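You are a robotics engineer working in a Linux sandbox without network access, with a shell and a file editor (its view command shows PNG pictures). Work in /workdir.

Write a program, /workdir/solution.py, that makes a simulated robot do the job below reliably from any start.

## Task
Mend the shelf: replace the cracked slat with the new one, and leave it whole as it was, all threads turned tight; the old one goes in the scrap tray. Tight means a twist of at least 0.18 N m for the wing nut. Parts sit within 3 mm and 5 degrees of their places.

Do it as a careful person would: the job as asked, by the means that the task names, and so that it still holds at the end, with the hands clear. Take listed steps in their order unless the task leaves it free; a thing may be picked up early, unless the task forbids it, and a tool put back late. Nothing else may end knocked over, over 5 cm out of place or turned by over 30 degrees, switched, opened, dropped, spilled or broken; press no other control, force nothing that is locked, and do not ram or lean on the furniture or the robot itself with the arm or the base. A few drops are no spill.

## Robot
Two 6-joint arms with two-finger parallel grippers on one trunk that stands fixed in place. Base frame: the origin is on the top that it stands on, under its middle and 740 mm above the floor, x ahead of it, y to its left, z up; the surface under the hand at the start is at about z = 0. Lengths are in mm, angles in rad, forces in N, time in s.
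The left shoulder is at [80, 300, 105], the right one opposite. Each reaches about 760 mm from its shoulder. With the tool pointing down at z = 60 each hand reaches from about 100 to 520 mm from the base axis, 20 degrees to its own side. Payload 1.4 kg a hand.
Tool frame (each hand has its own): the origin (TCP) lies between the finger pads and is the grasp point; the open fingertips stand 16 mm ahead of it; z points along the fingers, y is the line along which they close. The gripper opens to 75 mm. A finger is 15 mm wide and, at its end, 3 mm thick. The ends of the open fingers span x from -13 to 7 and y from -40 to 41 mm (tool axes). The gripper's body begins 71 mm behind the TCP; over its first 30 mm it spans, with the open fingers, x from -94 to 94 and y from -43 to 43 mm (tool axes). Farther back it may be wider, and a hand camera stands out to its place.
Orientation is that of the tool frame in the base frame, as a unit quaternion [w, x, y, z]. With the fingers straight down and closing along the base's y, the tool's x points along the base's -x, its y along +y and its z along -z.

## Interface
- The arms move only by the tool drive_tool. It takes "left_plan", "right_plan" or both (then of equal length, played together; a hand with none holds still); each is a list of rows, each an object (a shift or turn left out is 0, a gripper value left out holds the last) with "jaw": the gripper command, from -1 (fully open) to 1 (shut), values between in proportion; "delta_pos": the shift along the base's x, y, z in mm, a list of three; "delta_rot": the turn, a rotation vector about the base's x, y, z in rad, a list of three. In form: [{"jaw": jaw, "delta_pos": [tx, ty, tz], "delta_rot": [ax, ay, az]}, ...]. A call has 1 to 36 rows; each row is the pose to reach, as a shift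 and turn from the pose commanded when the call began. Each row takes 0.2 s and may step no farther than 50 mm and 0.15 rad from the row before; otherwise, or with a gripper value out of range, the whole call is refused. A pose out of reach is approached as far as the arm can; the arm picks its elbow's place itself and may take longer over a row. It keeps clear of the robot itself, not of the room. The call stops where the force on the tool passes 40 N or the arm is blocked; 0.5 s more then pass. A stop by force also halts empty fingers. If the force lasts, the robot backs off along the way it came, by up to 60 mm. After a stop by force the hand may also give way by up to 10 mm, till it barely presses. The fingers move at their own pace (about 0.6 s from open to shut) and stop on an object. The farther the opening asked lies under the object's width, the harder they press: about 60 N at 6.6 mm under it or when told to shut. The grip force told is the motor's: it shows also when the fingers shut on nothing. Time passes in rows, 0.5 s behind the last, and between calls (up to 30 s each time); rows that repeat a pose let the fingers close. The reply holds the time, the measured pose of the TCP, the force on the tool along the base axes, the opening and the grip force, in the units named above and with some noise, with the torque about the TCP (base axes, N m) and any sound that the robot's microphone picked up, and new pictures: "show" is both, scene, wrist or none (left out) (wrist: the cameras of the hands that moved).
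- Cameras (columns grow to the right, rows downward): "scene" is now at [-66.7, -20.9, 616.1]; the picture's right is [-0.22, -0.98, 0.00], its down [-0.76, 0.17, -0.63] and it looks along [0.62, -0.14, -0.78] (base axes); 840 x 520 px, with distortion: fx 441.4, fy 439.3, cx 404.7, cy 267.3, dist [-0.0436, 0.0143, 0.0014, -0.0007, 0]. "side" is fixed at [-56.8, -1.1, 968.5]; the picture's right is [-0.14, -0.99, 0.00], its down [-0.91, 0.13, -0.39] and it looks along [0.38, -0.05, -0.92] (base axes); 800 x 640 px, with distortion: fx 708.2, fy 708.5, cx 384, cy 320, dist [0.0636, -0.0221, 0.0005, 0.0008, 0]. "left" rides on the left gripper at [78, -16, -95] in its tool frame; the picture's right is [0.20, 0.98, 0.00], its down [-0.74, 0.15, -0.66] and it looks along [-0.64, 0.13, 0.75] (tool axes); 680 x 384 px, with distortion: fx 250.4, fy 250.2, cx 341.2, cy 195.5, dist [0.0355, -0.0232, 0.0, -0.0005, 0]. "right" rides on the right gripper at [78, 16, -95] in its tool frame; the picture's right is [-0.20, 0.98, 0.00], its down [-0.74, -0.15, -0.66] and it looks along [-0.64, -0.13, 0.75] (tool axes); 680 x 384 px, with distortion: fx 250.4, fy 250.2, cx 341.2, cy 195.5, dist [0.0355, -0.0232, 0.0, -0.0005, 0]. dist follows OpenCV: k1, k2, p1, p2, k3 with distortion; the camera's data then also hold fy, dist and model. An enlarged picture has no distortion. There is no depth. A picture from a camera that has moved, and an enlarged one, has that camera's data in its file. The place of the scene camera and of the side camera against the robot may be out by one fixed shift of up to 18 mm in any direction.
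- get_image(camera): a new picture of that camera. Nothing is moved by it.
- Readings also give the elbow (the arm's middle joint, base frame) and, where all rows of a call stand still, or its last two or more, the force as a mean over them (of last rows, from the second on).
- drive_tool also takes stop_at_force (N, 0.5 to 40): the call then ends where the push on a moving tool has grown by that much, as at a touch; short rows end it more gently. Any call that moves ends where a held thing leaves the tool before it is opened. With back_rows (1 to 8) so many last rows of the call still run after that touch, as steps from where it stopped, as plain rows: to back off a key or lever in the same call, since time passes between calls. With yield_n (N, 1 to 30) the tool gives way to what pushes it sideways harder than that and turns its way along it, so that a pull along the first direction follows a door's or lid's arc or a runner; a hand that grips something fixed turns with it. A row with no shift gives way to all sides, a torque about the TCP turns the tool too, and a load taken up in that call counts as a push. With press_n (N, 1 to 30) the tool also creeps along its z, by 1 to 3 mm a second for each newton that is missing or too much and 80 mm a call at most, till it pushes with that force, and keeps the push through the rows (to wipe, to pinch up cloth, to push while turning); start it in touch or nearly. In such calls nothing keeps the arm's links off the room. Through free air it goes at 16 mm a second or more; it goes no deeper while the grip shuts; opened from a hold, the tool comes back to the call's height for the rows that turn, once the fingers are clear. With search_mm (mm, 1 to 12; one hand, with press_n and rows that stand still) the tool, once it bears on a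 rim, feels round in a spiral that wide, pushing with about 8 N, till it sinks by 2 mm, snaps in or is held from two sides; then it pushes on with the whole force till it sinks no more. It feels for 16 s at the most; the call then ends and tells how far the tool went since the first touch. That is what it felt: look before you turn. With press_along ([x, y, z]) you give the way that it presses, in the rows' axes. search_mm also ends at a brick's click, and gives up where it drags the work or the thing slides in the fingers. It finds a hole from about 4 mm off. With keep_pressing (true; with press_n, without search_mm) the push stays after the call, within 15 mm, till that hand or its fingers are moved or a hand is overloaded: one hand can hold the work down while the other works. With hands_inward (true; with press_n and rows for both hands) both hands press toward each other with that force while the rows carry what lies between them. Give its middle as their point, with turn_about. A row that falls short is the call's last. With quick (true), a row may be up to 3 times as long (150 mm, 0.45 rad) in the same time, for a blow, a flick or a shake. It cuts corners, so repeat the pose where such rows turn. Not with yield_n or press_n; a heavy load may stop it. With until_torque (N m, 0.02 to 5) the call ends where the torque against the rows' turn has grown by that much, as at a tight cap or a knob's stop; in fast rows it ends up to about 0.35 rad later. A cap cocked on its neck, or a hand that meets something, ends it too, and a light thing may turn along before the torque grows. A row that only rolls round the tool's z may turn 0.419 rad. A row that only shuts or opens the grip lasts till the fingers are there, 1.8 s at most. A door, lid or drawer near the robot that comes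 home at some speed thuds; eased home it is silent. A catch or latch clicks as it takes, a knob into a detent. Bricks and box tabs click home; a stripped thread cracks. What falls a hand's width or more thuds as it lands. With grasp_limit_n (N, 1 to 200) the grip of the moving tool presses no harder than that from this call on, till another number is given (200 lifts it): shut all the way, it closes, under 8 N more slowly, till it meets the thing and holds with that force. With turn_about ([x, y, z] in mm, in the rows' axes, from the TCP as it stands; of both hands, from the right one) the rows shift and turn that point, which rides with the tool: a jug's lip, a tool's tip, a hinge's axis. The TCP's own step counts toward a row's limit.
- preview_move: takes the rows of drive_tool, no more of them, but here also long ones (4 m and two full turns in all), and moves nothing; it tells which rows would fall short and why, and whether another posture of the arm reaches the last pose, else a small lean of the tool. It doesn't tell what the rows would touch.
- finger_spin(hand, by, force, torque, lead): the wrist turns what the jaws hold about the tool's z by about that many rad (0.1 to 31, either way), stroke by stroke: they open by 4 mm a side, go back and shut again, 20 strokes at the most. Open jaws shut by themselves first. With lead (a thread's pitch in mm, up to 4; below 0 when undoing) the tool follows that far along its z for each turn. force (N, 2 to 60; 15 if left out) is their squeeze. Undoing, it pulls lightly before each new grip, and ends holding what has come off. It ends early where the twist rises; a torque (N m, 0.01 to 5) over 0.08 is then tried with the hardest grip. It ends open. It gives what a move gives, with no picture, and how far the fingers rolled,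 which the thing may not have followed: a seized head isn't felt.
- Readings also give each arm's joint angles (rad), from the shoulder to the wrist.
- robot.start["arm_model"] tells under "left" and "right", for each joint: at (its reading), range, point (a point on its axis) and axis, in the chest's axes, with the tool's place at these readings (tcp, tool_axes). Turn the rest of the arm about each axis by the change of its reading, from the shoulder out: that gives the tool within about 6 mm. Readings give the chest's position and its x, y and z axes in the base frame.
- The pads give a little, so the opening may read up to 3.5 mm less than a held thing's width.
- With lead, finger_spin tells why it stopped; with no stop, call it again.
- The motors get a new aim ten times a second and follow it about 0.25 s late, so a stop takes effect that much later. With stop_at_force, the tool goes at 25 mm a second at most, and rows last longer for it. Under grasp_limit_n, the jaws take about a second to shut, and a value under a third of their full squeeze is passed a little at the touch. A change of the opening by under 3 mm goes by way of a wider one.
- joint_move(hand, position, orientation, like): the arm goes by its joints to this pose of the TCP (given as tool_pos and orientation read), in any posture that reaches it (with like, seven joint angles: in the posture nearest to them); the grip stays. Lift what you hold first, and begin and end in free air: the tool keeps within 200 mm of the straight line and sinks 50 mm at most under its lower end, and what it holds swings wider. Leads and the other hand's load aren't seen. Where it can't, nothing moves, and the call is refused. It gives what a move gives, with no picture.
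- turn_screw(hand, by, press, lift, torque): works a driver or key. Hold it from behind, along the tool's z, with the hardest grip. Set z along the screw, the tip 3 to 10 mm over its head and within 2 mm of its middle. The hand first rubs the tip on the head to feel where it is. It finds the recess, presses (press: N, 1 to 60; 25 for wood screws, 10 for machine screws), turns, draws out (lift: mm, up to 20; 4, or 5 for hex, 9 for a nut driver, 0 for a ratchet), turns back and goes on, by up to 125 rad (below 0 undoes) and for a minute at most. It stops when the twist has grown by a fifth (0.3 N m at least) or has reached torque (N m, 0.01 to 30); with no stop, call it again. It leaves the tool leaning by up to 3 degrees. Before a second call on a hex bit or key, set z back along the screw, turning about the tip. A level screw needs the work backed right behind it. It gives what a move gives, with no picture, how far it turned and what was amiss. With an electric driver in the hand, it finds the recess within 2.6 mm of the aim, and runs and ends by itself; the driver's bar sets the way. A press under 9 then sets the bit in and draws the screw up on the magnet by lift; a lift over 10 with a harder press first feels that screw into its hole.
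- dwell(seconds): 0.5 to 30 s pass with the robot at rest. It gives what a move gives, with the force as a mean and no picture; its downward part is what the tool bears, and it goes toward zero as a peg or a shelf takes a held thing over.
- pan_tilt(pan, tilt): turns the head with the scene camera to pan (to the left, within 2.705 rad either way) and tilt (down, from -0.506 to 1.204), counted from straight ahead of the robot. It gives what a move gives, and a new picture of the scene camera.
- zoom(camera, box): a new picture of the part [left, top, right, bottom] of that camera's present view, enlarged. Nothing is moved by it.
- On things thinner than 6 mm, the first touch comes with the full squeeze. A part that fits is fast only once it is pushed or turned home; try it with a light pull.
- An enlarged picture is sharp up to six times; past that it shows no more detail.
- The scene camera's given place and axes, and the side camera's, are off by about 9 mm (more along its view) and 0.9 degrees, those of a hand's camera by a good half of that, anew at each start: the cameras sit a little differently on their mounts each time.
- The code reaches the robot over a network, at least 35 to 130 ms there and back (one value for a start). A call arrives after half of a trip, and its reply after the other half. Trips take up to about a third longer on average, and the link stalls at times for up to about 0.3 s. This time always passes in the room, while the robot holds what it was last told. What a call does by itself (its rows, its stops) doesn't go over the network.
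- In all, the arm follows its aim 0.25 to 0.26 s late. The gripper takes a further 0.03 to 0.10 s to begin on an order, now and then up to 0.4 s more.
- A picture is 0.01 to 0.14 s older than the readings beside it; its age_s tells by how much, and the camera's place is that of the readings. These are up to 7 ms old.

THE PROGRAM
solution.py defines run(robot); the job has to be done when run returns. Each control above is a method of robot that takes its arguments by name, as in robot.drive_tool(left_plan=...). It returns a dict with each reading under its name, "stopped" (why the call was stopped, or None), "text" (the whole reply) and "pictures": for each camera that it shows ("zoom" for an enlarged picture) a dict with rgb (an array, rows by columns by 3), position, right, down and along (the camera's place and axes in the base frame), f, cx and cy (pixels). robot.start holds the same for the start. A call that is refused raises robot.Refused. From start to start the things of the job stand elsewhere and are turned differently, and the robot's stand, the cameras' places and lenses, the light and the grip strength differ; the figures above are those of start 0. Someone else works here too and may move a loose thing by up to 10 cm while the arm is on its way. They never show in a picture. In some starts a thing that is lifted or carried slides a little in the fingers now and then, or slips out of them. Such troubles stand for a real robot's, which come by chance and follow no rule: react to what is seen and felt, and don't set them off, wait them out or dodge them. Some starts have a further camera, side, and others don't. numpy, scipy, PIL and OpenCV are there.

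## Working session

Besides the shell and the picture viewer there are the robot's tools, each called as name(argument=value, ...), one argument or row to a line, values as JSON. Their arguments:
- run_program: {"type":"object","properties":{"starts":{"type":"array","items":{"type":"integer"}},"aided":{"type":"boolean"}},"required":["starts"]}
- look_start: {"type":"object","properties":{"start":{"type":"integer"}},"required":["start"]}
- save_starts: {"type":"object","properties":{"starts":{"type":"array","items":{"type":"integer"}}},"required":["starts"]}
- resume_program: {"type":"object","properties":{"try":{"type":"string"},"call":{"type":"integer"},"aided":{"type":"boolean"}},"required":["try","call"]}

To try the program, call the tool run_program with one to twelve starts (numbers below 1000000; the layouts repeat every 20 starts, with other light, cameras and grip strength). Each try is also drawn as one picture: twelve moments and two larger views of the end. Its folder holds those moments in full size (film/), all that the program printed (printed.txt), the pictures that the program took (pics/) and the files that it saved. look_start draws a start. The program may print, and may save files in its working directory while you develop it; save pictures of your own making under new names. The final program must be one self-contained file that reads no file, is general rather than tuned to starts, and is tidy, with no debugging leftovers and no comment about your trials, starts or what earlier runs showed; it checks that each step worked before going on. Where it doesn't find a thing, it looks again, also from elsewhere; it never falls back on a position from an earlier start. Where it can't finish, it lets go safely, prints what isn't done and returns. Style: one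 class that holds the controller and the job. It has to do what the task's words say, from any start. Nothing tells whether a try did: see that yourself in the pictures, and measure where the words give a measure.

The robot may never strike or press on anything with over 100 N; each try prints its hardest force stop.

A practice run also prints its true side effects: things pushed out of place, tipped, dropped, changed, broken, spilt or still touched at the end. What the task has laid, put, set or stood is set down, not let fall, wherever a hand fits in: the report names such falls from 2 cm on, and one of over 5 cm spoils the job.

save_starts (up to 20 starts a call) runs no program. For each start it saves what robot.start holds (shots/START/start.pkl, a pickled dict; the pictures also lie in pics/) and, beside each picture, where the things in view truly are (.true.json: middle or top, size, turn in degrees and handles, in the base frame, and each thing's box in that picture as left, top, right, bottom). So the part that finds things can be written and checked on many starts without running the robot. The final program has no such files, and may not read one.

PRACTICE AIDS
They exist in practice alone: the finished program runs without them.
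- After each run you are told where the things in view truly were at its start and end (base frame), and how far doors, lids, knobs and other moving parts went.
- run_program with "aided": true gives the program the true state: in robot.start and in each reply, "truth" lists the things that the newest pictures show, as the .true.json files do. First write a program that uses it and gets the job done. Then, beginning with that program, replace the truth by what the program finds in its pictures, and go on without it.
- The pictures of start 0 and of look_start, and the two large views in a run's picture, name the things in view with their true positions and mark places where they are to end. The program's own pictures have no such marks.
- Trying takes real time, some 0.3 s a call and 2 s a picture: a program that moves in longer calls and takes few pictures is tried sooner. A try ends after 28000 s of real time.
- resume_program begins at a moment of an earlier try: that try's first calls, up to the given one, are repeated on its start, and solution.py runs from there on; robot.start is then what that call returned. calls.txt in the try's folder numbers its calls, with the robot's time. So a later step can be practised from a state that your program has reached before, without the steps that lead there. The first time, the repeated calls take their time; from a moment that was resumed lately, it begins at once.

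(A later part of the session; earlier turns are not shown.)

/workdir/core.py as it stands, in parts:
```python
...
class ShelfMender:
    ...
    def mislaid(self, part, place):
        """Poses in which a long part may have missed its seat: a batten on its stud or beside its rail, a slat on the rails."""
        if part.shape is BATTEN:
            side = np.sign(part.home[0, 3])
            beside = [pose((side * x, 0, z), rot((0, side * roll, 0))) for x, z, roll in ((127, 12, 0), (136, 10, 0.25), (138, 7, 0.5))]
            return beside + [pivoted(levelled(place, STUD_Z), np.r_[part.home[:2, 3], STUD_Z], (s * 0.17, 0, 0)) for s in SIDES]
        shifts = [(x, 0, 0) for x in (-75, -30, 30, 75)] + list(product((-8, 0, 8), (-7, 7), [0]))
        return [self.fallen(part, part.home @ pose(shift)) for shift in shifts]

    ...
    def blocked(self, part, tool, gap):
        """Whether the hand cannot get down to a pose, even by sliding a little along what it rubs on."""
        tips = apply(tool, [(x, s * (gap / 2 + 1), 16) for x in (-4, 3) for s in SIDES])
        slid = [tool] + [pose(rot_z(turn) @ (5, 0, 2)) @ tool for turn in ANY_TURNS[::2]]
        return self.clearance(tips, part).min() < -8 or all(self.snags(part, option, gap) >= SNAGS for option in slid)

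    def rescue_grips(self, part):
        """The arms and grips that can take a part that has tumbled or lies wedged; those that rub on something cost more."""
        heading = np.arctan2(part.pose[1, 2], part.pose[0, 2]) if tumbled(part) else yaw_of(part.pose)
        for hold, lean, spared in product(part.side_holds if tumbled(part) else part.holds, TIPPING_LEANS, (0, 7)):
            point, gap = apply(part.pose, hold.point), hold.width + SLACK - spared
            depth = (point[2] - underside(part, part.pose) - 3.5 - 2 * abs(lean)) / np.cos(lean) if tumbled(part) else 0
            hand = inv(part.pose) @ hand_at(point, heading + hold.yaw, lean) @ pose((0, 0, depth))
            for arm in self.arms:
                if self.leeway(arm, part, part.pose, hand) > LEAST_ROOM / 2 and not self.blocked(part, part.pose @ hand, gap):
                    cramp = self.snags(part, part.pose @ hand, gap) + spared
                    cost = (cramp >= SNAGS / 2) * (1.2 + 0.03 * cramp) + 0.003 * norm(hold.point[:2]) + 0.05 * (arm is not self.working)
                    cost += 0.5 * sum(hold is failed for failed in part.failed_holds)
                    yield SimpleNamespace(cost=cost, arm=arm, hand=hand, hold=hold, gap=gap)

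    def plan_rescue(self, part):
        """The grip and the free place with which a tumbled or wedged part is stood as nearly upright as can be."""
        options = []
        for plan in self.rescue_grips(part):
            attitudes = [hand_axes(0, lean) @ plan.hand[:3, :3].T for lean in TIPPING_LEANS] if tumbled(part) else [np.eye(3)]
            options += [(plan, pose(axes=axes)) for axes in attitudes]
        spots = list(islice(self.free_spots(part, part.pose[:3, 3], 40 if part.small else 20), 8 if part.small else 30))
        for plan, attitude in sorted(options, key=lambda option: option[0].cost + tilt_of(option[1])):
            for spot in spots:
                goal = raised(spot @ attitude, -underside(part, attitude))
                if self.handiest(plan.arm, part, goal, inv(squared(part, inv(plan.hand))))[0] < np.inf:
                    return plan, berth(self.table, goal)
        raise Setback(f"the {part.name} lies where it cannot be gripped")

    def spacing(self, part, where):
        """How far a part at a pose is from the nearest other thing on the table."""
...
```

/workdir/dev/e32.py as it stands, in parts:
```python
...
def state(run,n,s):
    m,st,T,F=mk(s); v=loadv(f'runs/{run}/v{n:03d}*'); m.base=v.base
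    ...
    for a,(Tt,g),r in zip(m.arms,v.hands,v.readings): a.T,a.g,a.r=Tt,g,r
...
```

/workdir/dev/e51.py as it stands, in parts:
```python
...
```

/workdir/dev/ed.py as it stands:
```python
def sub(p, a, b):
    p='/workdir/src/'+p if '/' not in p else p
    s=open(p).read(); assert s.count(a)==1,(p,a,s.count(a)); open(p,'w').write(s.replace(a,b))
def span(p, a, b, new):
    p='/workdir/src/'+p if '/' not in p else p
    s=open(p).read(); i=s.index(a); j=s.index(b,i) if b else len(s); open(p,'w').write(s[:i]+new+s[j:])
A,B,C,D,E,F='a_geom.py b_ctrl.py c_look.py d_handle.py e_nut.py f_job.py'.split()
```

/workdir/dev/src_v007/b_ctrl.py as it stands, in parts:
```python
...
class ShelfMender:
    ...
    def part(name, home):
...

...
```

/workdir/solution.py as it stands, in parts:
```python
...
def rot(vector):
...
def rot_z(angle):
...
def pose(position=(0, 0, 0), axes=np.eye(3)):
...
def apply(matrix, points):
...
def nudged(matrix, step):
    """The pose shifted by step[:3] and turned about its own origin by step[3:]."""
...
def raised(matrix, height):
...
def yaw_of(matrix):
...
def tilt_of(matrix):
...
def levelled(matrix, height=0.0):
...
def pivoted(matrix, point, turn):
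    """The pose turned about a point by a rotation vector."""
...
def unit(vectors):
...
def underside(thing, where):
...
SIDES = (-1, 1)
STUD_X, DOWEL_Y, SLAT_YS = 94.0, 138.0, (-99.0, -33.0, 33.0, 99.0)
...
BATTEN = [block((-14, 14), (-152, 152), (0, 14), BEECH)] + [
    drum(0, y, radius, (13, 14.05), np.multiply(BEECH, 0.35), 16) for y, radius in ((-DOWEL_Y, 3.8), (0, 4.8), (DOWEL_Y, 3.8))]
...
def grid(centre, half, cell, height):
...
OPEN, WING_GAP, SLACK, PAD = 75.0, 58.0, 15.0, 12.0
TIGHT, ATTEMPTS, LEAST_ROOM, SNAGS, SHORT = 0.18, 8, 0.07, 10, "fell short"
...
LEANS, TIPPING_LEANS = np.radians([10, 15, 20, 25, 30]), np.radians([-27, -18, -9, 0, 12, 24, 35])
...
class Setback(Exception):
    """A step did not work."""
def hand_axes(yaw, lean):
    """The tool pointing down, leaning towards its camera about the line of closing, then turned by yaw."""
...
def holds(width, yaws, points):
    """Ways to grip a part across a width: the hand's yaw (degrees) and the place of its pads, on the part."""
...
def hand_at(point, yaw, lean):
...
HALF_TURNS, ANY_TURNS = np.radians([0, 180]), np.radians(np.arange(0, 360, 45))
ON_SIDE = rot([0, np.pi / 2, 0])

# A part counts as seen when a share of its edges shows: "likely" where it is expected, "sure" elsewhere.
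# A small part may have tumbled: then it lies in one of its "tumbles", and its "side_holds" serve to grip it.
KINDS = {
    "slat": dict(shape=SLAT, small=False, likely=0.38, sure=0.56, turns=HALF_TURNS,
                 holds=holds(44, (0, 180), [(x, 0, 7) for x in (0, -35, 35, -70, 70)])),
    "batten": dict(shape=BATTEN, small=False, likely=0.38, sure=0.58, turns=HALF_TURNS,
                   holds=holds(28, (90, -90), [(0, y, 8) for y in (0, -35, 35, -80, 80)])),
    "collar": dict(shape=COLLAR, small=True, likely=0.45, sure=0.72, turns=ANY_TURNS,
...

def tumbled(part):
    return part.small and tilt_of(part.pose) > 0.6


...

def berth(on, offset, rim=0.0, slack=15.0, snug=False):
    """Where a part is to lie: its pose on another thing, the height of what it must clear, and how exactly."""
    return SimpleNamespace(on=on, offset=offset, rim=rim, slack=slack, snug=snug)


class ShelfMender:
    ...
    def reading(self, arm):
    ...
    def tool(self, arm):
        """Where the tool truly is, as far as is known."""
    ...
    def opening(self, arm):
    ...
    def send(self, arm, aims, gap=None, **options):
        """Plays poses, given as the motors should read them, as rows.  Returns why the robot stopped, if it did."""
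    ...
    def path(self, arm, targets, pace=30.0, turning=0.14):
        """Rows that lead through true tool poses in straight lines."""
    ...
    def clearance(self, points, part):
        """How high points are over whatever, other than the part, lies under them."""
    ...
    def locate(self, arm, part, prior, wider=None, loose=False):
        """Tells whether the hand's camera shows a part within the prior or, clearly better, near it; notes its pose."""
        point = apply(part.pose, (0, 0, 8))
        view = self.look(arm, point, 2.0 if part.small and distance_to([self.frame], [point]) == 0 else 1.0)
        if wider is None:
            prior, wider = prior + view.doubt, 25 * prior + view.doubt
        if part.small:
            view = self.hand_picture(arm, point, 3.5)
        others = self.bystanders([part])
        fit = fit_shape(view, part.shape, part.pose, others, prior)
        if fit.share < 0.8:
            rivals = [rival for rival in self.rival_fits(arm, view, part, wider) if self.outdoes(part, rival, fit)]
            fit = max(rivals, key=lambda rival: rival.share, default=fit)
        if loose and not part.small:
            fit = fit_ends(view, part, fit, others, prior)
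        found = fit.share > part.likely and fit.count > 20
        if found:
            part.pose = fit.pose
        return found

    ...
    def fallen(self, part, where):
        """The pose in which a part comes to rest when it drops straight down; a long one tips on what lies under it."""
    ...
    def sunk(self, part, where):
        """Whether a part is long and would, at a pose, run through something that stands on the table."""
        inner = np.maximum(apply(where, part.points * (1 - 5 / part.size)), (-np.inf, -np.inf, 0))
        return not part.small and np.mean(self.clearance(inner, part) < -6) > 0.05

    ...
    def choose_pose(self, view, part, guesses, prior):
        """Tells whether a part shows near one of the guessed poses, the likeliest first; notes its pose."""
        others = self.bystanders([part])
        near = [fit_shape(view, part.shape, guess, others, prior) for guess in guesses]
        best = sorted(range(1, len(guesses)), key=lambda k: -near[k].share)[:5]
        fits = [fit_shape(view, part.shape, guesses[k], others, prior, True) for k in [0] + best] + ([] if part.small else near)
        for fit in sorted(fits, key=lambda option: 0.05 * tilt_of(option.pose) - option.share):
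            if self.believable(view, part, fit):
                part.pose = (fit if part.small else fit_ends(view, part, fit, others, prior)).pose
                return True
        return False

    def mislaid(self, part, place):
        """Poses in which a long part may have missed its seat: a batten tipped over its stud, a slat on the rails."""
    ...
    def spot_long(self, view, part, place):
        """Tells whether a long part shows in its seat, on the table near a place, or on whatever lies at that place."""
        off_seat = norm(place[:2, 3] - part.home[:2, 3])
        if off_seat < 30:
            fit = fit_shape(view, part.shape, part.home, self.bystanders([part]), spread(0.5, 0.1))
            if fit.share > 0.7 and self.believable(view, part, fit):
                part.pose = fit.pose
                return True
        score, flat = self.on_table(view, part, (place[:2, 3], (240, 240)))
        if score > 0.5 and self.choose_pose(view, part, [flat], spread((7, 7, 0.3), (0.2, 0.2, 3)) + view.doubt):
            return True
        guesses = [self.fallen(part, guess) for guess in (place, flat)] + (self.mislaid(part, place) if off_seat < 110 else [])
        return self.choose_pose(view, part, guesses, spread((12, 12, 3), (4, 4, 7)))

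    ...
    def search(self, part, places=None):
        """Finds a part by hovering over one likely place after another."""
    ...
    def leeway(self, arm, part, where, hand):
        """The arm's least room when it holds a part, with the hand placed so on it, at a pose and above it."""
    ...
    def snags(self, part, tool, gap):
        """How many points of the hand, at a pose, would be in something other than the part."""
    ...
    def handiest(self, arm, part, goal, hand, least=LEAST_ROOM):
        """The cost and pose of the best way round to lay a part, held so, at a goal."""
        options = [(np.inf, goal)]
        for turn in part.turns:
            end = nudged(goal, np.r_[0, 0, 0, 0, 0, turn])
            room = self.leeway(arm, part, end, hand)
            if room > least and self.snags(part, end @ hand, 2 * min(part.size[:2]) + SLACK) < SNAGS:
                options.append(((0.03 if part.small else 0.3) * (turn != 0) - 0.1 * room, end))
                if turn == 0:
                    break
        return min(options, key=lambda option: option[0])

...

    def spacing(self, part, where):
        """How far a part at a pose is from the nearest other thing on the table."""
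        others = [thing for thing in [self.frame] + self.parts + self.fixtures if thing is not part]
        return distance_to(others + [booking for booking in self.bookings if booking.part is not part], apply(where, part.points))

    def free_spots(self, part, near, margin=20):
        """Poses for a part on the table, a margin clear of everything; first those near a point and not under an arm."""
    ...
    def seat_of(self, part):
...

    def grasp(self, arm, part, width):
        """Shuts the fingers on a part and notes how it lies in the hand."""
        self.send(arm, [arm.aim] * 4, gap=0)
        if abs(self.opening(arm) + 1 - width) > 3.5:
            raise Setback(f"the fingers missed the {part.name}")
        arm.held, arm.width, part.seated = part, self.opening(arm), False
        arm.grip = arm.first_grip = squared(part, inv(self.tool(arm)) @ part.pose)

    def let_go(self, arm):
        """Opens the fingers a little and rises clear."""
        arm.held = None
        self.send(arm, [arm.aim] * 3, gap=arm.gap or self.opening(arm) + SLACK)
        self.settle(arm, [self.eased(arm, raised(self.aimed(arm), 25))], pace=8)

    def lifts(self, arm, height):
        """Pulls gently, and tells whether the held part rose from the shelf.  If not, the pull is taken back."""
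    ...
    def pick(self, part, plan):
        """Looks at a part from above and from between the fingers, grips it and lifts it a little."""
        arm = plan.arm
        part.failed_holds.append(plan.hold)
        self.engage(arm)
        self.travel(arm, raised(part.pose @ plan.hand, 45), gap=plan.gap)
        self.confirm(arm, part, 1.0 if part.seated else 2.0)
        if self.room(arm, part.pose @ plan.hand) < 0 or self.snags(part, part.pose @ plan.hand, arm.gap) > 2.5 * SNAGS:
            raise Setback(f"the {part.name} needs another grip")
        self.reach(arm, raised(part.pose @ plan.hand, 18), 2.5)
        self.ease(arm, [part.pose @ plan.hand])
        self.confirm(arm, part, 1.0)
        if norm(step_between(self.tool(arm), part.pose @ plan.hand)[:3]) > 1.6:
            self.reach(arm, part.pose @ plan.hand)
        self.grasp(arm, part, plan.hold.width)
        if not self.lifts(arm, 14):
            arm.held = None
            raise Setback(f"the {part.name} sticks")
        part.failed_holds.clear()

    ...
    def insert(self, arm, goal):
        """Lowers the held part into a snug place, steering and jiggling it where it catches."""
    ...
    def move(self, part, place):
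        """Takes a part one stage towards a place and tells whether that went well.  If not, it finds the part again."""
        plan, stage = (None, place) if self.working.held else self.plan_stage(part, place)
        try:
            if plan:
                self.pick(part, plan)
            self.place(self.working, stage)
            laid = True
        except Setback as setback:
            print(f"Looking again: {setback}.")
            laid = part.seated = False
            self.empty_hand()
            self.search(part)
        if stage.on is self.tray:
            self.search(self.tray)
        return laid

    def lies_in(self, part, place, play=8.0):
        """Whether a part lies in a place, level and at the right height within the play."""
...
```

```bash
cd /workdir && cp -r src dev/src_v020 && cat > dev/p21.py <<'EOF'
import sys; sys.path.insert(0,'dev')
from ed import *
sub(B,'''# A small part may have tumbled: then it lies in one of its "tumbles", and its "side_holds" serve to grip it.''',
'''# A dropped part may have tumbled: then it lies in one of its "tumbles", and its "side_holds" serve to grip it.''')
sub(B,'''                 holds=holds(44, (0, 180), [(x, 0, 7) for x in (0, -35, 35, -70, 70)])),''',
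'''                 holds=holds(44, (0, 180), [(x, 0, 7) for x in (0, -35, 35, -70, 70)]), tumbles=[]),''')
sub(B,'''                   holds=holds(28, (90, -90), [(0, y, 8) for y in (0, -35, 35, -80, 80)])),''',
'''                   holds=holds(28, (90, -90), [(0, y, 8) for y in (0, -35, 35, -80, 80)]), tumbles=[ON_SIDE],
                   side_holds=holds(14, (90, -90), [(0, y, 7) for y in (0, -35, 35, -80, 80)])),''')
span(B,'def tumbled(part):','def berth(','''def tumbled(part, where=None):
    return bool(part.tumbles) and tilt_of(part.pose if where is None else where) > (0.6 if part.small else np.pi / 4)


def rolled(batten, where, angle):
    """A batten's pose turned about the line through its middle."""
    return pivoted(where, apply(where, (0, 0, batten.size[2] / 2)), where[:3, 1] * angle)


def squared(part, grip):
    """A part's pose in the hand as the pads leave it: centred between them and, if it is long, flat against them."""
    if not part.small:
        across = grip[:3, np.abs(grip[1, :3]).argmax()]
        grip = pivoted(grip, np.array([0, 0, PAD]), unit(np.cross(across, (0, across[1], 0))) * np.arccos(min(abs(across[1]), 1)))
    return pose((0, -apply(grip, (0, 0, part.size[2] / 2))[1], 0)) @ grip


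def laid(part, goal, hand):
    """The pose in which to let go of a part at a goal.  A batten held on edge is leant over, so that it lies down."""
    if part.shape is not BATTEN or abs(hand[2, 1]) < 0.8:
        return goal
    leant = rolled(part, goal, 0.9 * np.sign(hand[0, 2]))
    return raised(leant, goal[2, 3] - underside(part, leant))


''')
sub(C,'''        if part.small:
            return raised(where, -self''','''        if part.small or tumbled(part, where):
            return raised(where, -self''')
sub(C,'''        inner = np.maximum(apply(where, part.points * (1 - 5 / part.size)), (-np.inf, -np.inf, 0))
        return not part.small and np.mean(self.clearance(inner, part) < -6) > 0.05''',
'''        sole = np.maximum(apply(where, grid((0, 0), part.size[:2] - 5, 3, 0).reshape(-1, 3)), (-np.inf, -np.inf, 0))
        return not part.small and np.mean(self.clearance(sole, part) < -6) > 0.08''')
sub(C,'''            beside = [pose((side * x, 0, z), rot((0, side * roll, 0))) for x, z, roll in ((127, 12, 0), (136, 10, 0.25), (138, 7, 0.5))]
''','''            beside = [rolled(part, pose((side * x, 0, z)), side * roll) for x, z, roll in BESIDE_STUD]
''')
sub(C,'''        guesses = [self.fallen(part, guess) for guess in (place, flat)] + (self.mislaid(part, place) if off_seat < 110 else [])
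''','''        dropped = [place, flat] + [rolled(part, levelled(guess), np.pi / 2) for guess in (place, flat) if part.shape is BATTEN]
        guesses = [self.fallen(part, guess) for guess in dropped] + (self.mislaid(part, place) if off_seat < 110 else [])
''')
sub(B,'''ON_SIDE = rot([0, np.pi / 2, 0])
''','''ON_SIDE = rot([0, np.pi / 2, 0])

# How a batten can rest beside its stud, on the slats, the cleat or the table: its x, its z and its roll.
BESIDE_STUD = [(57, 32, 0), (76, 39, 1.57), (127, 12, 0), (128, 19, 0.4), (137, 10, 0.25), (140, 9, 0.55), (136, 16, 0.9), (141, 7, 1.57)]
''')
sub(D,'''            end = nudged(goal, np.r_[0, 0, 0, 0, 0, turn])
''','''            end = laid(part, nudged(goal, np.r_[0, 0, 0, 0, 0, turn]), hand)
''')
span(D,'    def rescue_grips','    def spacing','''    def rescue_grips(self, part):
        """The arms and grips that can take a part that has tumbled or lies wedged; those that rub on something cost more."""
        heading = np.arctan2(part.pose[1, 2], part.pose[0, 2]) if tumbled(part) else yaw_of(part.pose)
        for hold, lean, spared in product(part.side_holds if tumbled(part) else part.holds, TIPPING_LEANS, (0, 7)):
            point, gap = apply(part.pose, hold.point), hold.width + SLACK - spared
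            depth = (point[2] - underside(part, part.pose) - 3.5 - 2 * abs(lean)) / np.cos(lean) if part.small else -6
            hand = inv(part.pose) @ hand_at(point, heading + hold.yaw, lean) @ pose((0, 0, depth * tumbled(part)))
            for arm in self.arms:
                if self.leeway(arm, part, part.pose, hand) > LEAST_ROOM / 2 and not self.blocked(part, part.pose @ hand, gap):
                    cramp = self.snags(part, part.pose @ hand, gap) + spared
                    cost = (cramp >= SNAGS / 2) * (1.2 + 0.03 * cramp) + 0.003 * norm(hold.point[:2]) + 0.05 * (arm is not self.working)
                    cost += 0.5 * sum(hold is failed for failed in part.failed_holds)
                    yield SimpleNamespace(cost=cost, arm=arm, hand=hand, hold=hold, gap=gap)

    def plan_rescue(self, part):
        """The grip and the free place with which a tumbled or wedged part is stood as nearly upright as can be."""
        options, tipping = [], part.small and tumbled(part)
        for plan in self.rescue_grips(part):
            attitudes = [hand_axes(0, lean) @ plan.hand[:3, :3].T for lean in TIPPING_LEANS] if tipping else [np.eye(3)]
            options += [(plan, pose(axes=axes)) for axes in attitudes]
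        spots = list(islice(self.free_spots(part, part.pose[:3, 3], 40 if part.small else 20), 8 if part.small else 30))
        for plan, attitude in sorted(options, key=lambda option: option[0].cost + tilt_of(option[1])):
            for spot in spots:
                goal = raised(spot @ attitude, -underside(part, attitude))
                if self.handiest(plan.arm, part, goal, inv(squared(part, inv(plan.hand))))[0] < np.inf:
                    return plan, berth(self.table, goal)
        raise Setback(f"the {part.name} lies where it cannot be gripped")

''')
span(D,'    def grasp(','    def let_go','''    def grasp(self, arm, part, width):
        """Shuts the fingers on a part and notes how it lies in the hand.  Their opening tells if a batten is on edge."""
        self.send(arm, [arm.aim] * 4, gap=0)
        felt = self.opening(arm) + 1
        if not (11 < felt < 33 if part.shape is BATTEN else abs(felt - width) < (3.5 if part.small else 4.5)):
            raise Setback(f"the fingers missed the {part.name}")
        arm.held, arm.width, part.seated = part, self.opening(arm), False
        arm.grip = arm.first_grip = squared(part, inv(self.tool(arm)) @ part.pose)
        if part.shape is BATTEN and (felt < 24) != (abs(arm.grip[1, 2]) > 0.8):
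            arm.grip = rolled(part, arm.grip, np.pi / 2)

''')
sub(D,'''        self.grasp(arm, part, plan.hold.width)
        if not self.lifts(arm, 14):
            arm.held = None
            raise Setback(f"the {part.name} sticks")
''','''        pulls = (14,) if self.lies_in(part, self.seat_of(part), 20) else (14, 28)
        self.grasp(arm, part, plan.hold.width)
        if not any(self.lifts(arm, height) for height in pulls):
            arm.held = None
            raise Setback(f"the {part.name} sticks")
        arm.aim = self.reading(arm)
''')
sub(D,'''            laid = True
''','''            done = True
''')
sub(D,"            laid = part.seated = False","            done = part.seated = False")
sub(D,"        return laid\n","        return done\n")
EOF
python3 dev/p21.py && cat dev/build.sh && dev/build.sh && cp dev/final_v019.py solution.py && grep -n "choose v.* batten" runs/020_start0/log.txt | head -20; cat dev/e18.py dev/u.py
```

```text
#!/bin/bash
# build.sh [debug-file]: concatenates src into core.py (final) and solution.py (with debug tail if given)
cd /workdir; cat src/[a-z]_*.py > core.py; cat core.py "$@" > solution.py; python3 -m py_compile solution.py
392:416 1063s    choose v181 batten False 0.38/15 0.29/24 0.29/59 guess [93.7 0.3 32.0 y0.1 t0.0] [83.9 0.3 75.3 y0.3 t0.8] true [75. -1. 32.] y0 t90
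395:418 1071s    choose v182 batten True 0.66/60 0.65/73 0.63/67 guess [93.7 0.3 32.0 y0.1 t0.0] [72.5 2.0 61.6 y4.1 t12.6] true [75. -1. 32.] y0 t90
407:424 1095s     choose v184 batten False 0.47/74 0.36/17 0.31/50 guess [72.5 2.0 37.0 y4.1 t26.0] [72.5 2.0 61.6 y4.1 t12.6] true [75. -1. 32.] y0 t90
410:426 1104s     choose v185 batten False 0.53/56 0.52/58 0.30/35 guess [72.5 2.0 37.0 y4.1 t26.0] [72.5 2.0 61.6 y4.1 t12.6] true [75. -1. 32.] y0 t90
413:429 1116s     choose v186 batten False 0.71/108 0.68/102 0.37/46 guess [72.5 2.0 37.0 y4.1 t26.0] [72.5 2.0 61.6 y4.1 t12.6] true [75. -1. 32.] y0 t90
419:435 1137s     choose v187 batten False 0.08/9 0.08/9 guess [258.0 660.0 0.0 y-61.9 t0.0] [72.5 2.0 61.6 y4.1 t12.6] true [75. -1. 32.] y0 t90
420:435 1137s     choose v187 batten False 0.25/27 0.11/10 0.06/3 guess [138.0 472.0 24.7 y4.1 t35.1] [72.5 2.0 61.6 y4.1 t12.6] true [75. -1. 32.] y0 t90
423:437 1143s     choose v188 batten False 0.06/4 0.06/4 guess [234.0 616.0 0.0 y-79.9 t0.0] [72.5 2.0 61.6 y4.1 t12.6] true [75. -1. 32.] y0 t90
424:437 1143s     choose v188 batten False 0.30/19 0.24/15 0.07/7 guess [138.0 472.0 24.7 y4.1 t35.1] [72.5 2.0 61.6 y4.1 t12.6] true [75. -1. 32.] y0 t90
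427:440 1155s     choose v189 batten False 0.02/2 0.00/0 guess [338.0 676.0 0.0 y-55.9 t0.0] [72.5 2.0 61.6 y4.1 t12.6] true [75. -1. 32.] y0 t90
428:440 1155s     choose v189 batten False 0.16/12 0.03/3 0.03/2 guess [138.0 472.0 24.7 y4.1 t35.1] [72.5 2.0 61.6 y4.1 t12.6] true [75. -1. 32.] y0 t90
432:443 1165s     choose v190 batten True 0.60/43 0.53/41 guess [14.0 320.0 0.0 y88.1 t0.0] [16.2 324.7 -0.0 y89.6 t0.0] true [75. -1. 32.] y0 t90
441:449 1207s     choose v192 batten False 0.38/32 0.36/38 0.04/3 guess [16.2 324.7 28.4 y89.6 t34.4] [16.2 324.7 -0.0 y89.6 t0.0] true [75. -1. 32.] y0 t90
444:451 1216s     choose v193 batten True 0.65/49 0.47/36 guess [12.2 320.7 0.0 y89.6 t0.0] [15.2 325.3 -0.2 y89.6 t0.0] true [75. -1. 32.] y0 t90
453:457 1236s     choose v195 batten False 0.40/34 0.37/40 0.36/38 guess [15.2 325.3 28.4 y89.6 t34.4] [15.2 325.3 -0.2 y89.6 t0.0] true [75. -1. 32.] y0 t90
456:459 1245s     choose v196 batten False 0.57/48 0.65/48 guess [11.2 321.3 0.0 y89.6 t0.0] [15.2 325.3 -0.2 y89.6 t0.0] true [75. -1. 32.] y0 t90
457:459 1245s     choose v196 batten False 0.43/41 0.34/45 0.13/15 guess [15.2 325.3 28.4 y89.6 t34.4] [15.2 325.3 -0.2 y89.6 t0.0] true [75. -1. 32.] y0 t90
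460:461 1253s     choose v197 batten False 0.41/37 0.39/37 0.01/1 guess [15.2 325.3 28.4 y89.6 t34.4] [15.2 325.3 -0.2 y89.6 t0.0] true [75. -1. 32.] y0 t90
466:467 1274s     choose v198 batten False 0.01/1 0.01/1 guess [354.0 680.0 0.0 y125.6 t0.0] [15.2 325.3 -0.2 y89.6 t0.0] true [75. -1. 32.] y0 t90
467:467 1274s     choose v198 batten False 0.15/15 0.10/10 0.01/1 guess [142.0 468.0 25.4 y-0.4 t35.1] [15.2 325.3 -0.2 y89.6 t0.0] true [75. -1. 32.] y0 t90
from u import *
class R:
    def __init__(s,st): s.start=st
def mk(s):
    st=pickle.load(open(f'shots/{s}/start.pkl','rb'))
    m=ShelfMender(R(st)); m.find_shelf()
    T=sum([json.load(open(f))['things'] for f in glob.glob(f'shots/{s}/pics/*s[ci]*.true.json')],[])
    F=np.array([t for t in T if t['name']=='shelf frame'][0]['centre'])*(1,1,0)
    return m,st,T,F
if __name__=='__main__':
  for s in range(20):
    m,st,T,F=mk(s); t0=time.time()
    v=view_of(st['pictures']['scene']); v.pose=m.head@v.pose
    out=f'{s} base err {(inv(m.base)[:2,3]-F[:2]).round()} '
    for name in ('slat','scrap tray'):
        p=new_part(name,(0,0,0)); sc,g=m.on_table(v,p,((-30,0),(320,560)))
        t=[t for t in T if t['name']==name and (name!='slat' or t['centre'][2]<10)]
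        out+=f'| {name} {sc:.2f} '+(f"{(g[:2,3]-(t[0].get('centre',t[0].get('top'))-F)[:2]).round()} {wrap(np.degrees(yaw_of(g))-t[0]['yaw']-90,180):.0f}" if t else str(g[:2,3]))
    print(out,'%.1fs'%(time.time()-t0),[ (a.rest[:2,3].round(),round(m.room(a,a.rest),2)) for a in m.arms])
import sys,pickle,time,json,glob,os
sys.path.insert(0,'/workdir')
from core import *
np.set_printoptions(suppress=True,precision=2,linewidth=170)
def toolpose(r,h):
    q=r[h+'_orientation'];return pose(r[h+'_tool_pos'],Rotation.from_quat([*q[1:],q[0]]).as_matrix())
def fingers(T,gap): return [body(FINGERS[s],T@pose((0,s*gap/2,0))) for s in SIDES]
def shelf():
    B=[body(FRAME,pose())]+[body(OLD_SLAT if y==-33 else SLAT,pose((0,y,20))) for y in SLAT_YS]
    for s in SIDES: B+=[body(BATTEN,pose((s*94,0,32))),body(COLLAR,pose((s*94,0,46))),body(NUT,pose((s*94,0,54)))]
    return B
TB=body(TABLE,pose())
def overlay(v,subj,others,sc=1,spacing=4,gamma=1):
    im=cv2.resize((255*(v.rgb[:,:,::-1]/255)**gamma).astype(np.uint8),None,fx=sc,fy=sc,interpolation=cv2.INTER_CUBIC)
    P,_,_=visible_edges(v,subj,others,spacing)
    for u in (project(v,P)+.5)*sc-.5: cv2.circle(im,(int(round(u[0]*16)),int(round(u[1]*16))),10,(0,255,0),-1,cv2.LINE_AA,4)
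    return im
def tile(ims,cols,w,out='/workdir/dev/t.png'):
    ims=[cv2.resize(i,(w,int(i.shape[0]*w/i.shape[1])),interpolation=cv2.INTER_AREA) for i in ims]
    H=max(i.shape[0] for i in ims);ims=[np.pad(i,((0,H-i.shape[0]),(0,0),(0,0))) for i in ims]
    while len(ims)%cols: ims.append(ims[0]*0)
    cv2.imwrite(out,np.vstack([np.hstack(ims[i:i+cols]) for i in range(0,len(ims),cols)]))
def loadpic(path):
    p=json.load(open(path[:-4]+'.json')); p={k:(np.array(v,float) if isinstance(v,list) else v) for k,v in p.items()}
    p['rgb']=cv2.imread(path)[:,:,::-1].copy(); return p
def loadv(path):
    d=pickle.load(open(glob.glob(path)[0],'rb'));v=SimpleNamespace(**d);v.raw=cv2.imdecode(d['rgb'],1);v.rgb=cv2.GaussianBlur(v.raw.astype(np.float32),(0,0),.8)
    v.bodies=[body(FRAME,pose(),seated=True,name='FRAME')]+[body(globals()[n],T,seated=s,name=n) for n,T,s in d['parts']]
    v.hand=[b for T,g in d['hands'] for b in fingers(T,g)+[body(PALM,T)]]
    return v
```

```bash
cd /workdir && python3 - <<'EOF'
import sys; sys.path.insert(0,'dev')
from ed import *
sub(D,"arm.grip = rolled(part, arm.grip, np.pi / 2)","arm.grip = min((rolled(part, arm.grip, s * np.pi / 2) for s in SIDES), key=lambda grip: grip[2, 2])")
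EOF
dev/build.sh && cp dev/final_v019.py solution.py
cat > dev/e80.py <<'EOF'
"""spot_long on run 020's batten views"""
from e32 import *
import re,core
from multiprocessing import Pool
C=[]
for log in sorted(glob.glob('runs/%s_*/log.txt'%(sys.argv[1] if len(sys.argv)>1 else '020'))):
    last={}
    for l in open(log):
        m=re.search(r'choose v(\d+) (batten) (True|False) .*guess \[(\S+) (\S+) (\S+) y(\S+) t\S+\] \[.*\] true \[(.*)\] y(\S+) t(\S+)',l)
        if m: last[int(m[1])]=(m[2],m[3],np.array([m[4],m[5],m[6]],float),float(m[7]),np.array(m[8].split(),float),float(m[10]))
    for n,(name,r,g,y,t,tt) in last.items():
        if norm(g[:2]-t[:2])<120 or r=='True': C.append((log[5:-8],n,name,r,g,y,t,tt))
def one(c):
    run,n,name,r,g,y,t,tt=c
    m,v=state(run,n,int(run.split('start')[1])%20); p=m.parts[v.tag]; t0=time.time()
    sh=[]; b=m.believable
    def bb(view,part,fit):
        r=b(view,part,fit)
        if r: sh.append((round(fit.share,2),fit.count))
        return r
    m.believable=bb
    ok=m.spot_long(v,p,pose(g,rot_z(np.radians(y)))); a=np.radians(tt)
    e=apply(p.pose,(0,0,7))-t-(0,0,7*abs(np.cos(a))+14*abs(np.sin(a))); er=np.degrees(tilt_of(p.pose))-min(tt,180-tt)
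    k=0 if not ok else 1 if norm(e*(1,.5,1))<6 else 2 if norm(e*(1,.3,1))<12 else 3
    print(run,n,r,'->',['-','ok','rough','WRONG'][k],(e.round(),round(er),sh) if ok else '',t,tt,'%.0fs'%(time.time()-t0),flush=True)
    return k
if __name__=='__main__':
    print(np.bincount(Pool(os.cpu_count()).map(one,C,1)))
EOF
nproc; OMP_NUM_THREADS=1 timeout 570 python3 dev/e80.py | sort
```

```text
2
020_start0 181 False -> ok (array([ 1., -0.,  1.]), 0, [(np.float32(0.83), 127)]) [75. -1. 32.] 90.0 4s
020_start0 182 True -> ok (array([1., 1., 2.]), -1, [(np.float32(0.85), 99)]) [75. -1. 32.] 90.0 3s
020_start0 184 False -> ok (array([ 1., -0.,  0.]), 0, [(np.float32(0.9), 109)]) [75. -1. 32.] 90.0 4s
020_start0 185 False -> ok (array([ 0., -1.,  1.]), 0, [(np.float32(0.84), 106)]) [75. -1. 32.] 90.0 3s
020_start0 186 False -> ok (array([ 0., -0.,  1.]), 0, [(np.float32(0.92), 101)]) [75. -1. 32.] 90.0 3s
020_start0 190 True -> -  [75. -1. 32.] 90.0 3s
020_start0 193 True -> -  [75. -1. 32.] 90.0 2s
020_start1 183 False -> ok (array([-1., -1.,  1.]), 0, [(np.float32(0.89), 129)]) [75.  1. 32.] 90.0 3s
020_start1 184 False -> ok (array([-0.,  1.,  1.]), 0, [(np.float32(0.86), 92)]) [75.  1. 32.] 90.0 3s
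020_start1 185 False -> ok (array([-0., -0.,  1.]), -1, [(np.float32(0.66), 60)]) [75.  1. 32.] 90.0 3s
020_start1 192 False -> ok (array([-1., -1.,  1.]), 0, [(np.float32(0.94), 102)]) [75.  1. 32.] 90.0 3s
020_start1 193 True -> ok (array([-0., -5.,  1.]), 0, [(np.float32(0.87), 79)]) [75.  1. 32.] 90.0 2s
020_start1 195 False -> ok (array([-1., -1.,  0.]), 0, [(np.float32(0.87), 95)]) [75.  1. 32.] 90.0 3s
020_start1 196 True -> ok (array([-1., -3.,  2.]), -1, [(np.float32(0.94), 120)]) [75.  1. 32.] 90.0 3s
020_start1 199 True -> ok (array([ 0., -1.,  1.]), 1, [(np.float32(0.95), 125)]) [62.  1. 32.] 180.0 3s
020_start1 201 True -> ok (array([ 1., -1.,  1.]), 1, [(np.float32(0.94), 169)]) [62.  1. 32.] 180.0 3s
020_start11 291 True -> ok (array([ 1., -0.,  1.]), 1, [(np.float32(0.89), 226)]) [53. -1. 32.] 180.0 4s
020_start11 306 False -> -  [136.   1.  10.] 50.0 3s
020_start11 307 True -> rough (array([ 4., -1., -7.]), -36, [(np.float32(0.6), 37)]) [136.   1.  10.] 50.0 3s
020_start11 310 False -> -  [141.   2.   5.] 39.0 3s
020_start11 311 True -> ok (array([ 2., -6., -1.]), -24, [(np.float32(0.72), 49)]) [141.   2.   5.] 39.0 4s
020_start11 314 True -> ok (array([ 3., -1., -2.]), -10, [(np.float32(0.76), 47)]) [141.   2.   5.] 39.0 3s
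020_start11 317 False -> ok (array([ 2., -1.,  1.]), 0, [(np.float32(0.9), 95)]) [142.   2.   0.] 90.0 3s
020_start11 318 True -> rough (array([-4., -2., -7.]), -90, [(np.float32(0.64), 47)]) [142.   2.   0.] 90.0 1s
020_start11 321 True -> rough (array([  9., -10.,  -7.]), -90, [(np.float32(0.63), 40)]) [142.   2.   0.] 90.0 2s
020_start12 106 True -> ok (array([-0., -1.,  1.]), 1, [(np.float32(0.92), 171)]) [62.  1. 32.] 180.0 3s
020_start12 121 True -> ok (array([-2., -1.,  3.]), -4, [(np.float32(0.69), 113)]) [141.   2.   6.] 32.0 3s
020_start12 124 True -> WRONG (array([-23.,  -9.,   5.]), -38, [(np.float32(0.62), 50)]) [148.   0.   0.] 42.0 4s
020_start12 126 True -> WRONG (array([-12., -14.,   9.]), -15, [(np.float32(0.88), 83)]) [148.   0.   0.] 42.0 3s
020_start12 129 True -> WRONG (array([ -7., -19.,   9.]), -17, [(np.float32(0.79), 101)]) [149.   0.   0.] 41.0 3s
020_start12 131 True -> rough (array([ -8., -23.,   5.]), -9, [(np.float32(0.86), 102)]) [149.   0.   0.] 41.0 4s
020_start12 134 True -> WRONG (array([ -9., -23.,   6.]), -2, [(np.float32(0.83), 105)]) [148.   5.   0.] 38.0 3s
020_start13 254 False -> ok (array([-1.,  1.,  0.]), 0, [(np.float32(0.83), 107)]) [77. -2. 32.] 90.0 3s
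020_start13 255 False -> ok (array([-1.,  2.,  1.]), -1, [(np.float32(0.91), 110)]) [77. -2. 32.] 90.0 4s
020_start13 256 False -> -  [77. -2. 32.] 90.0 2s
020_start13 263 True -> WRONG (array([ 56.,   2., -31.]), -52, [(np.float32(0.8), 83)]) [77. -2. 32.] 90.0 3s
020_start13 264 False -> ok (array([-1.,  0.,  0.]), 0, [(np.float32(0.92), 191)]) [77. -2. 32.] 90.0 3s
020_start13 265 False -> ok (array([-1.,  0.,  1.]), -1, [(np.float32(0.79), 89)]) [77. -2. 32.] 90.0 3s
020_start13 266 False -> ok (array([-1.,  2.,  1.]), 0, [(np.float32(0.93), 83)]) [77. -2. 32.] 90.0 3s
020_start13 267 True -> ok (array([-0.,  1.,  0.]), -1, [(np.float32(0.96), 130)]) [77. -2. 32.] 90.0 3s
020_start13 268 False -> ok (array([-1., -0., -0.]), 0, [(np.float32(0.97), 98)]) [77. -2. 32.] 90.0 3s
020_start13 269 True -> WRONG (array([-7.,  0., 13.]), -55, [(np.float32(0.7), 73)]) [77. -2. 32.] 90.0 3s
020_start13 271 True -> ok (array([-1.,  0.,  0.]), 0, [(np.float32(0.98), 103)]) [77. -2. 32.] 90.0 3s
020_start13 273 True -> ok (array([-0., -1.,  1.]), 0, [(np.float32(0.81), 94)]) [77. -2. 32.] 90.0 3s
020_start13 275 False -> ok (array([-1., -4.,  1.]), 0, [(np.float32(0.78), 84)]) [77. -2. 32.] 90.0 3s
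020_start13 276 True -> ok (array([-0., -1., -0.]), 0, [(np.float32(0.96), 97)]) [77. -2. 32.] 90.0 3s
020_start17 308 True -> ok (array([ 0., -0.,  1.]), 1, [(np.float32(0.89), 222)]) [53. -2. 32.] 180.0 4s
020_start17 320 True -> -  [-93.   0.  32.] 0.0 2s
020_start17 322 True -> ok (array([-1.,  0., -0.]), 1, [(np.float32(0.77), 84)]) [140.   0.  10.] 9.0 3s
020_start17 323 True -> ok (array([-1., -1.,  1.]), 0, [(np.float32(0.79), 111)]) [140.   0.  10.] 9.0 3s
020_start17 326 True -> WRONG (array([ 11.,  -6., -12.]), -8, [(np.float32(0.64), 69)]) [143.   0.  10.] 8.0 2s
020_start2 287 False -> ok (array([0., 1., 0.]), 0, [(np.float32(0.93), 139)]) [76.  0. 32.] 90.0 3s
020_start2 288 False -> ok (array([ 0., -0.,  0.]), 0, [(np.float32(0.96), 113)]) [76.  0. 32.] 90.0 3s
020_start2 289 False -> ok (array([1., 0., 0.]), 0, [(np.float32(0.85), 101)]) [76.  0. 32.] 90.0 3s
020_start2 293 True -> -  [76.  0. 32.] 90.0 2s
020_start2 295 True -> -  [76.  0. 32.] 90.0 2s
020_start2 299 True -> -  [76.  0. 32.] 90.0 2s
020_start2 303 True -> -  [76.  0. 32.] 90.0 2s
020_start2 314 True -> WRONG (array([-51., 314., -39.]), -90, [(np.float32(0.86), 43)]) [76.  0. 32.] 90.0 2s
020_start3 281 False -> ok (array([-0.,  0.,  0.]), 0, [(np.float32(0.83), 114)]) [77. -3. 32.] 90.0 3s
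020_start3 282 False -> ok (array([-1.,  3.,  0.]), 0, [(np.float32(0.89), 108)]) [77. -3. 32.] 90.0 3s
020_start3 283 False -> -  [77. -3. 32.] 90.0 2s
020_start3 290 False -> ok (array([-2.,  0.,  0.]), 0, [(np.float32(0.92), 197)]) [77. -3. 32.] 90.0 3s
020_start3 291 False -> ok (array([1., 0., 1.]), 0, [(np.float32(0.63), 73)]) [77. -3. 32.] 90.0 3s
020_start3 292 True -> ok (array([0., 1., 1.]), 0, [(np.float32(0.89), 97)]) [77. -3. 32.] 90.0 3s
020_start3 293 False -> ok (array([-1.,  0.,  0.]), 0, [(np.float32(0.83), 97)]) [77. -3. 32.] 90.0 3s
020_start3 294 True -> ok (array([1., 3., 0.]), 0, [(np.float32(0.8), 100)]) [77. -3. 32.] 90.0 3s
020_start3 297 True -> ok (array([-1., -0.,  1.]), 0, [(np.float32(0.89), 192)]) [62. -4. 32.] 180.0 3s
020_start3 312 True -> WRONG (array([ 12.,  -4., -11.]), 66, [(np.float32(0.81), 40)]) [128.  -1.  14.] 23.0 4s
020_start3 314 True -> ok (array([ 2., -1., -1.]), 68, [(np.float32(0.83), 40)]) [128.  -1.  14.] 23.0 3s
020_start3 316 True -> ok (array([-1., -5., -3.]), -15, [(np.float32(0.86), 90)]) [128.  -1.  14.] 23.0 3s
020_start3 318 True -> WRONG (array([  8., -15., -19.]), -23, [(np.float32(0.87), 55)]) [128.  -1.  14.] 23.0 1s
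020_start3 320 True -> ok (array([-1., -1.,  0.]), -11, [(np.float32(0.95), 105)]) [128.  -1.  14.] 23.0 3s
020_start3 323 True -> WRONG (array([ 14.,  11., -18.]), -19, [(np.float32(0.7), 46)]) [127.  -1.  14.] 19.0 1s
020_start3 325 True -> ok (array([-1., -0.,  1.]), -11, [(np.float32(0.95), 111)]) [127.  -1.  14.] 19.0 3s
020_start3 327 True -> WRONG (array([ 17.,   1., -18.]), -19, [(np.float32(0.59), 43)]) [127.  -1.  14.] 19.0 1s
020_start3 329 True -> ok (array([ 0., -1., -3.]), -13, [(np.float32(0.86), 94)]) [127.  -1.  14.] 19.0 3s
020_start5 220 False -> ok (array([-1.,  1.,  0.]), 0, [(np.float32(0.79), 116)]) [75. -2. 32.] 90.0 3s
020_start5 221 False -> ok (array([-1.,  3.,  3.]), -1, [(np.float32(0.91), 94)]) [75. -2. 32.] 90.0 3s
020_start5 222 False -> ok (array([-0.,  1.,  1.]), 0, [(np.float32(0.88), 94)]) [75. -2. 32.] 90.0 3s
020_start5 223 True -> -  [75. -2. 32.] 90.0 2s
020_start5 225 True -> -  [75. -2. 32.] 90.0 2s
020_start5 228 True -> -  [75. -2. 32.] 90.0 2s
020_start5 231 True -> -  [75. -2. 32.] 90.0 2s
020_start5 233 True -> WRONG (array([-63., 329., -28.]), 0, [(np.float32(0.6), 37)]) [75. -2. 32.] 90.0 2s
020_start5 242 False -> ok (array([-0.,  1.,  2.]), -1, [(np.float32(0.89), 120)]) [75. -2. 32.] 90.0 3s
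020_start5 243 False -> ok (array([-0.,  1.,  1.]), 0, [(np.float32(0.9), 96)]) [75. -2. 32.] 90.0 3s
020_start5 244 False -> ok (array([-0.,  1.,  1.]), 0, [(np.float32(0.93), 112)]) [75. -2. 32.] 90.0 3s
020_start7 287 False -> ok (array([ 0., -0.,  1.]), 1, [(np.float32(0.91), 214)]) [61.  0. 32.] 180.0 4s
020_start7 288 False -> ok (array([0., 0., 1.]), 1, [(np.float32(0.92), 125)]) [61.  0. 32.] 180.0 3s
020_start7 289 False -> ok (array([0., 0., 1.]), 0, [(np.float32(0.7), 63)]) [61.  0. 32.] 180.0 3s
020_start7 293 True -> ok (array([ 1., -1.,  1.]), 1, [(np.float32(0.93), 153)]) [61.  0. 32.] 180.0 3s
020_start7 308 True -> WRONG (array([ 10.,   4., -13.]), -24, [(np.float32(0.62), 43)]) [131.   2.   8.] 24.0 1s
020_start7 310 True -> ok (array([-1.,  1.,  2.]), -1, [(np.float32(0.9), 59)]) [131.   2.   8.] 24.0 3s
020_start7 312 True -> ok (array([ 2.,  2., -4.]), -4, [(np.float32(0.8), 94)]) [131.   2.   8.] 24.0 3s
020_start7 315 True -> rough (array([  2., -14.,  -8.]), -42, [(np.float32(0.69), 43)]) [135.   3.   0.] 42.0 1s
020_start7 318 True -> rough (array([  4., -10.,  -4.]), -5, [(np.float32(0.8), 51)]) [135.   3.   0.] 41.0 3s
020_start7 321 True -> rough (array([ 3., 11., -7.]), -41, [(np.float32(0.64), 36)]) [135.   3.   0.] 41.0 1s
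020_start7 324 True -> ok (array([-2., -4.,  1.]), 53, [(np.float32(0.84), 37)]) [135.   3.   0.] 37.0 3s
020_start9 167 True -> ok (array([ 1., -1.,  1.]), 1, [(np.float32(0.89), 207)]) [60.  0. 32.] 180.0 3s
020_start9 182 True -> rough (array([ 1.,  0., 11.]), -1, [(np.float32(0.87), 131)]) [145.  -2.   0.] 7.0 3s
020_start9 185 True -> rough (array([ 1.,  0., 11.]), -1, [(np.float32(0.8), 124)]) [145.  -2.   0.] 7.0 3s
020_start9 200 True -> rough (array([ 1.,  1., 12.]), -1, [(np.float32(0.95), 149)]) [152.  -1.   0.] 175.0 3s
020_start9 201 True -> rough (array([ 1.,  1., 12.]), -1, [(np.float32(0.98), 147)]) [152.  -1.   0.] 175.0 3s
020_start9 204 True -> rough (array([ 1., -0., 12.]), -1, [(np.float32(0.94), 155)]) [152.  -1.   0.] 175.0 3s
020_start9 207 True -> rough (array([ 2., -1., 10.]), -1, [(np.float32(0.97), 171)]) [152.  -1.   0.] 175.0 3s
020_start9 210 True -> rough (array([ 2., -1., 11.]), -1, [(np.float32(0.95), 166)]) [152.  -1.   0.] 175.0 3s
[15 64 14 14]
```

```bash
cd /workdir && python3 - <<'EOF'
import sys; sys.path.insert(0,'dev')
from ed import *
sub(C,"        if score > 0.5 and self.choose_pose(","        if score > 0.5 and flat[0, 3] < STUD_X and self.choose_pose(")
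sub(C,"""        for fit in sorted(fits, key=lambda option: 0.05 * tilt_of(option.pose) - option.share):
""","""        extent = 0.2 * (part.shape is BATTEN)
        for fit in sorted(fits, key=lambda option: 0.05 * tilt_of(option.pose) - option.share - extent * np.log1p(option.count)):
""")
EOF
dev/build.sh && cp dev/final_v019.py solution.py;  OMP_NUM_THREADS=1 timeout 570 python3 dev/e80.py | sort | grep -v "> ok"
```

```text
020_start0 190 True -> -  [75. -1. 32.] 90.0 2s
020_start0 193 True -> -  [75. -1. 32.] 90.0 3s
020_start11 306 False -> -  [136.   1.  10.] 50.0 2s
020_start11 307 True -> rough (array([ 4., -1., -7.]), -36, [(np.float32(0.6), 37)]) [136.   1.  10.] 50.0 3s
020_start11 310 False -> -  [141.   2.   5.] 39.0 2s
020_start11 321 True -> WRONG (array([ -9., -13.,  11.]), 2, [(np.float32(0.92), 75)]) [142.   2.   0.] 90.0 2s
020_start12 124 True -> WRONG (array([-23.,  -9.,   5.]), -38, [(np.float32(0.62), 50)]) [148.   0.   0.] 42.0 3s
020_start12 126 True -> WRONG (array([-12., -14.,   9.]), -15, [(np.float32(0.88), 83)]) [148.   0.   0.] 42.0 2s
020_start12 129 True -> rough (array([ -6., -19.,   8.]), -9, [(np.float32(0.78), 111)]) [149.   0.   0.] 41.0 2s
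020_start12 131 True -> rough (array([ -8., -23.,   5.]), -9, [(np.float32(0.86), 102)]) [149.   0.   0.] 41.0 3s
020_start12 134 True -> WRONG (array([ -9., -23.,   6.]), -2, [(np.float32(0.83), 105)]) [148.   5.   0.] 38.0 3s
020_start13 256 False -> -  [77. -2. 32.] 90.0 2s
020_start13 263 True -> WRONG (array([ 56.,   2., -31.]), -52, [(np.float32(0.8), 83)]) [77. -2. 32.] 90.0 2s
020_start13 269 True -> WRONG (array([-7.,  0., 13.]), -55, [(np.float32(0.7), 73)]) [77. -2. 32.] 90.0 3s
020_start17 320 True -> -  [-93.   0.  32.] 0.0 1s
020_start2 293 True -> -  [76.  0. 32.] 90.0 2s
020_start2 295 True -> -  [76.  0. 32.] 90.0 2s
020_start2 299 True -> -  [76.  0. 32.] 90.0 2s
020_start2 303 True -> -  [76.  0. 32.] 90.0 2s
020_start2 314 True -> WRONG (array([-51., 314., -39.]), -90, [(np.float32(0.86), 43)]) [76.  0. 32.] 90.0 2s
020_start3 283 False -> -  [77. -3. 32.] 90.0 2s
020_start3 312 True -> WRONG (array([ 12.,  -4., -11.]), 66, [(np.float32(0.81), 40)]) [128.  -1.  14.] 23.0 3s
020_start5 223 True -> -  [75. -2. 32.] 90.0 2s
020_start5 225 True -> -  [75. -2. 32.] 90.0 2s
020_start5 228 True -> -  [75. -2. 32.] 90.0 2s
020_start5 231 True -> -  [75. -2. 32.] 90.0 2s
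020_start5 233 True -> WRONG (array([-63., 329., -28.]), 0, [(np.float32(0.6), 37)]) [75. -2. 32.] 90.0 2s
020_start7 308 True -> rough (array([-8.,  2.,  5.]), 65, [(np.float32(0.88), 63)]) [131.   2.   8.] 24.0 2s
020_start7 318 True -> rough (array([  4., -10.,  -4.]), -5, [(np.float32(0.8), 51)]) [135.   3.   0.] 41.0 2s
020_start7 321 True -> WRONG (array([-11.,  -4.,  13.]), -28, [(np.float32(0.83), 78)]) [135.   3.   0.] 41.0 2s
020_start9 182 True -> rough (array([ 1.,  0., 11.]), -1, [(np.float32(0.87), 131)]) [145.  -2.   0.] 7.0 2s
020_start9 185 True -> rough (array([ 1.,  0., 11.]), -1, [(np.float32(0.8), 124)]) [145.  -2.   0.] 7.0 3s
020_start9 200 True -> rough (array([ 1.,  1., 12.]), -1, [(np.float32(0.95), 149)]) [152.  -1.   0.] 175.0 2s
020_start9 201 True -> rough (array([ 1.,  1., 12.]), -1, [(np.float32(0.98), 147)]) [152.  -1.   0.] 175.0 2s
020_start9 204 True -> rough (array([ 1., -0., 12.]), -1, [(np.float32(0.94), 155)]) [152.  -1.   0.] 175.0 2s
020_start9 207 True -> rough (array([ 2., -1., 10.]), -1, [(np.float32(0.97), 171)]) [152.  -1.   0.] 175.0 3s
020_start9 210 True -> rough (array([ 2., -1., 11.]), -1, [(np.float32(0.95), 166)]) [152.  -1.   0.] 175.0 3s
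[15 70 12 10]
```

```bash
cd /workdir && (OMP_NUM_THREADS=1 python3 dev/e51.py 0 > dev/o1.txt & OMP_NUM_THREADS=1 python3 dev/e51.py 1 > dev/o2.txt; wait); grep -hv "> ok" dev/o1.txt dev/o2.txt
```

```text
011_start0 136 cracked slat False -> -   [ 74. 377.   4.] 11 1s
011_start1 145 cracked slat False -> -   [  1. -34.  20.] 0 2s
011_start6 157 slat False -> -   [ -7. -32.  20.] 4 2s
015_start73 116 batten False -> -   [-94.   0.  32.] 0 2s
[4, 18, 0]
011_start0 137 cracked slat True -> WRONG [-19.  -0.] 3.0 [ 74. 377.   4.] 11 1s
014_start41 169 cracked slat False -> WRONG [81. -1.] 25.0 [ -8. -28.  31.] 0 3s
015_start73 115 batten False -> -   [-94.   0.  32.] 0 3s
[1, 19, 2]
```

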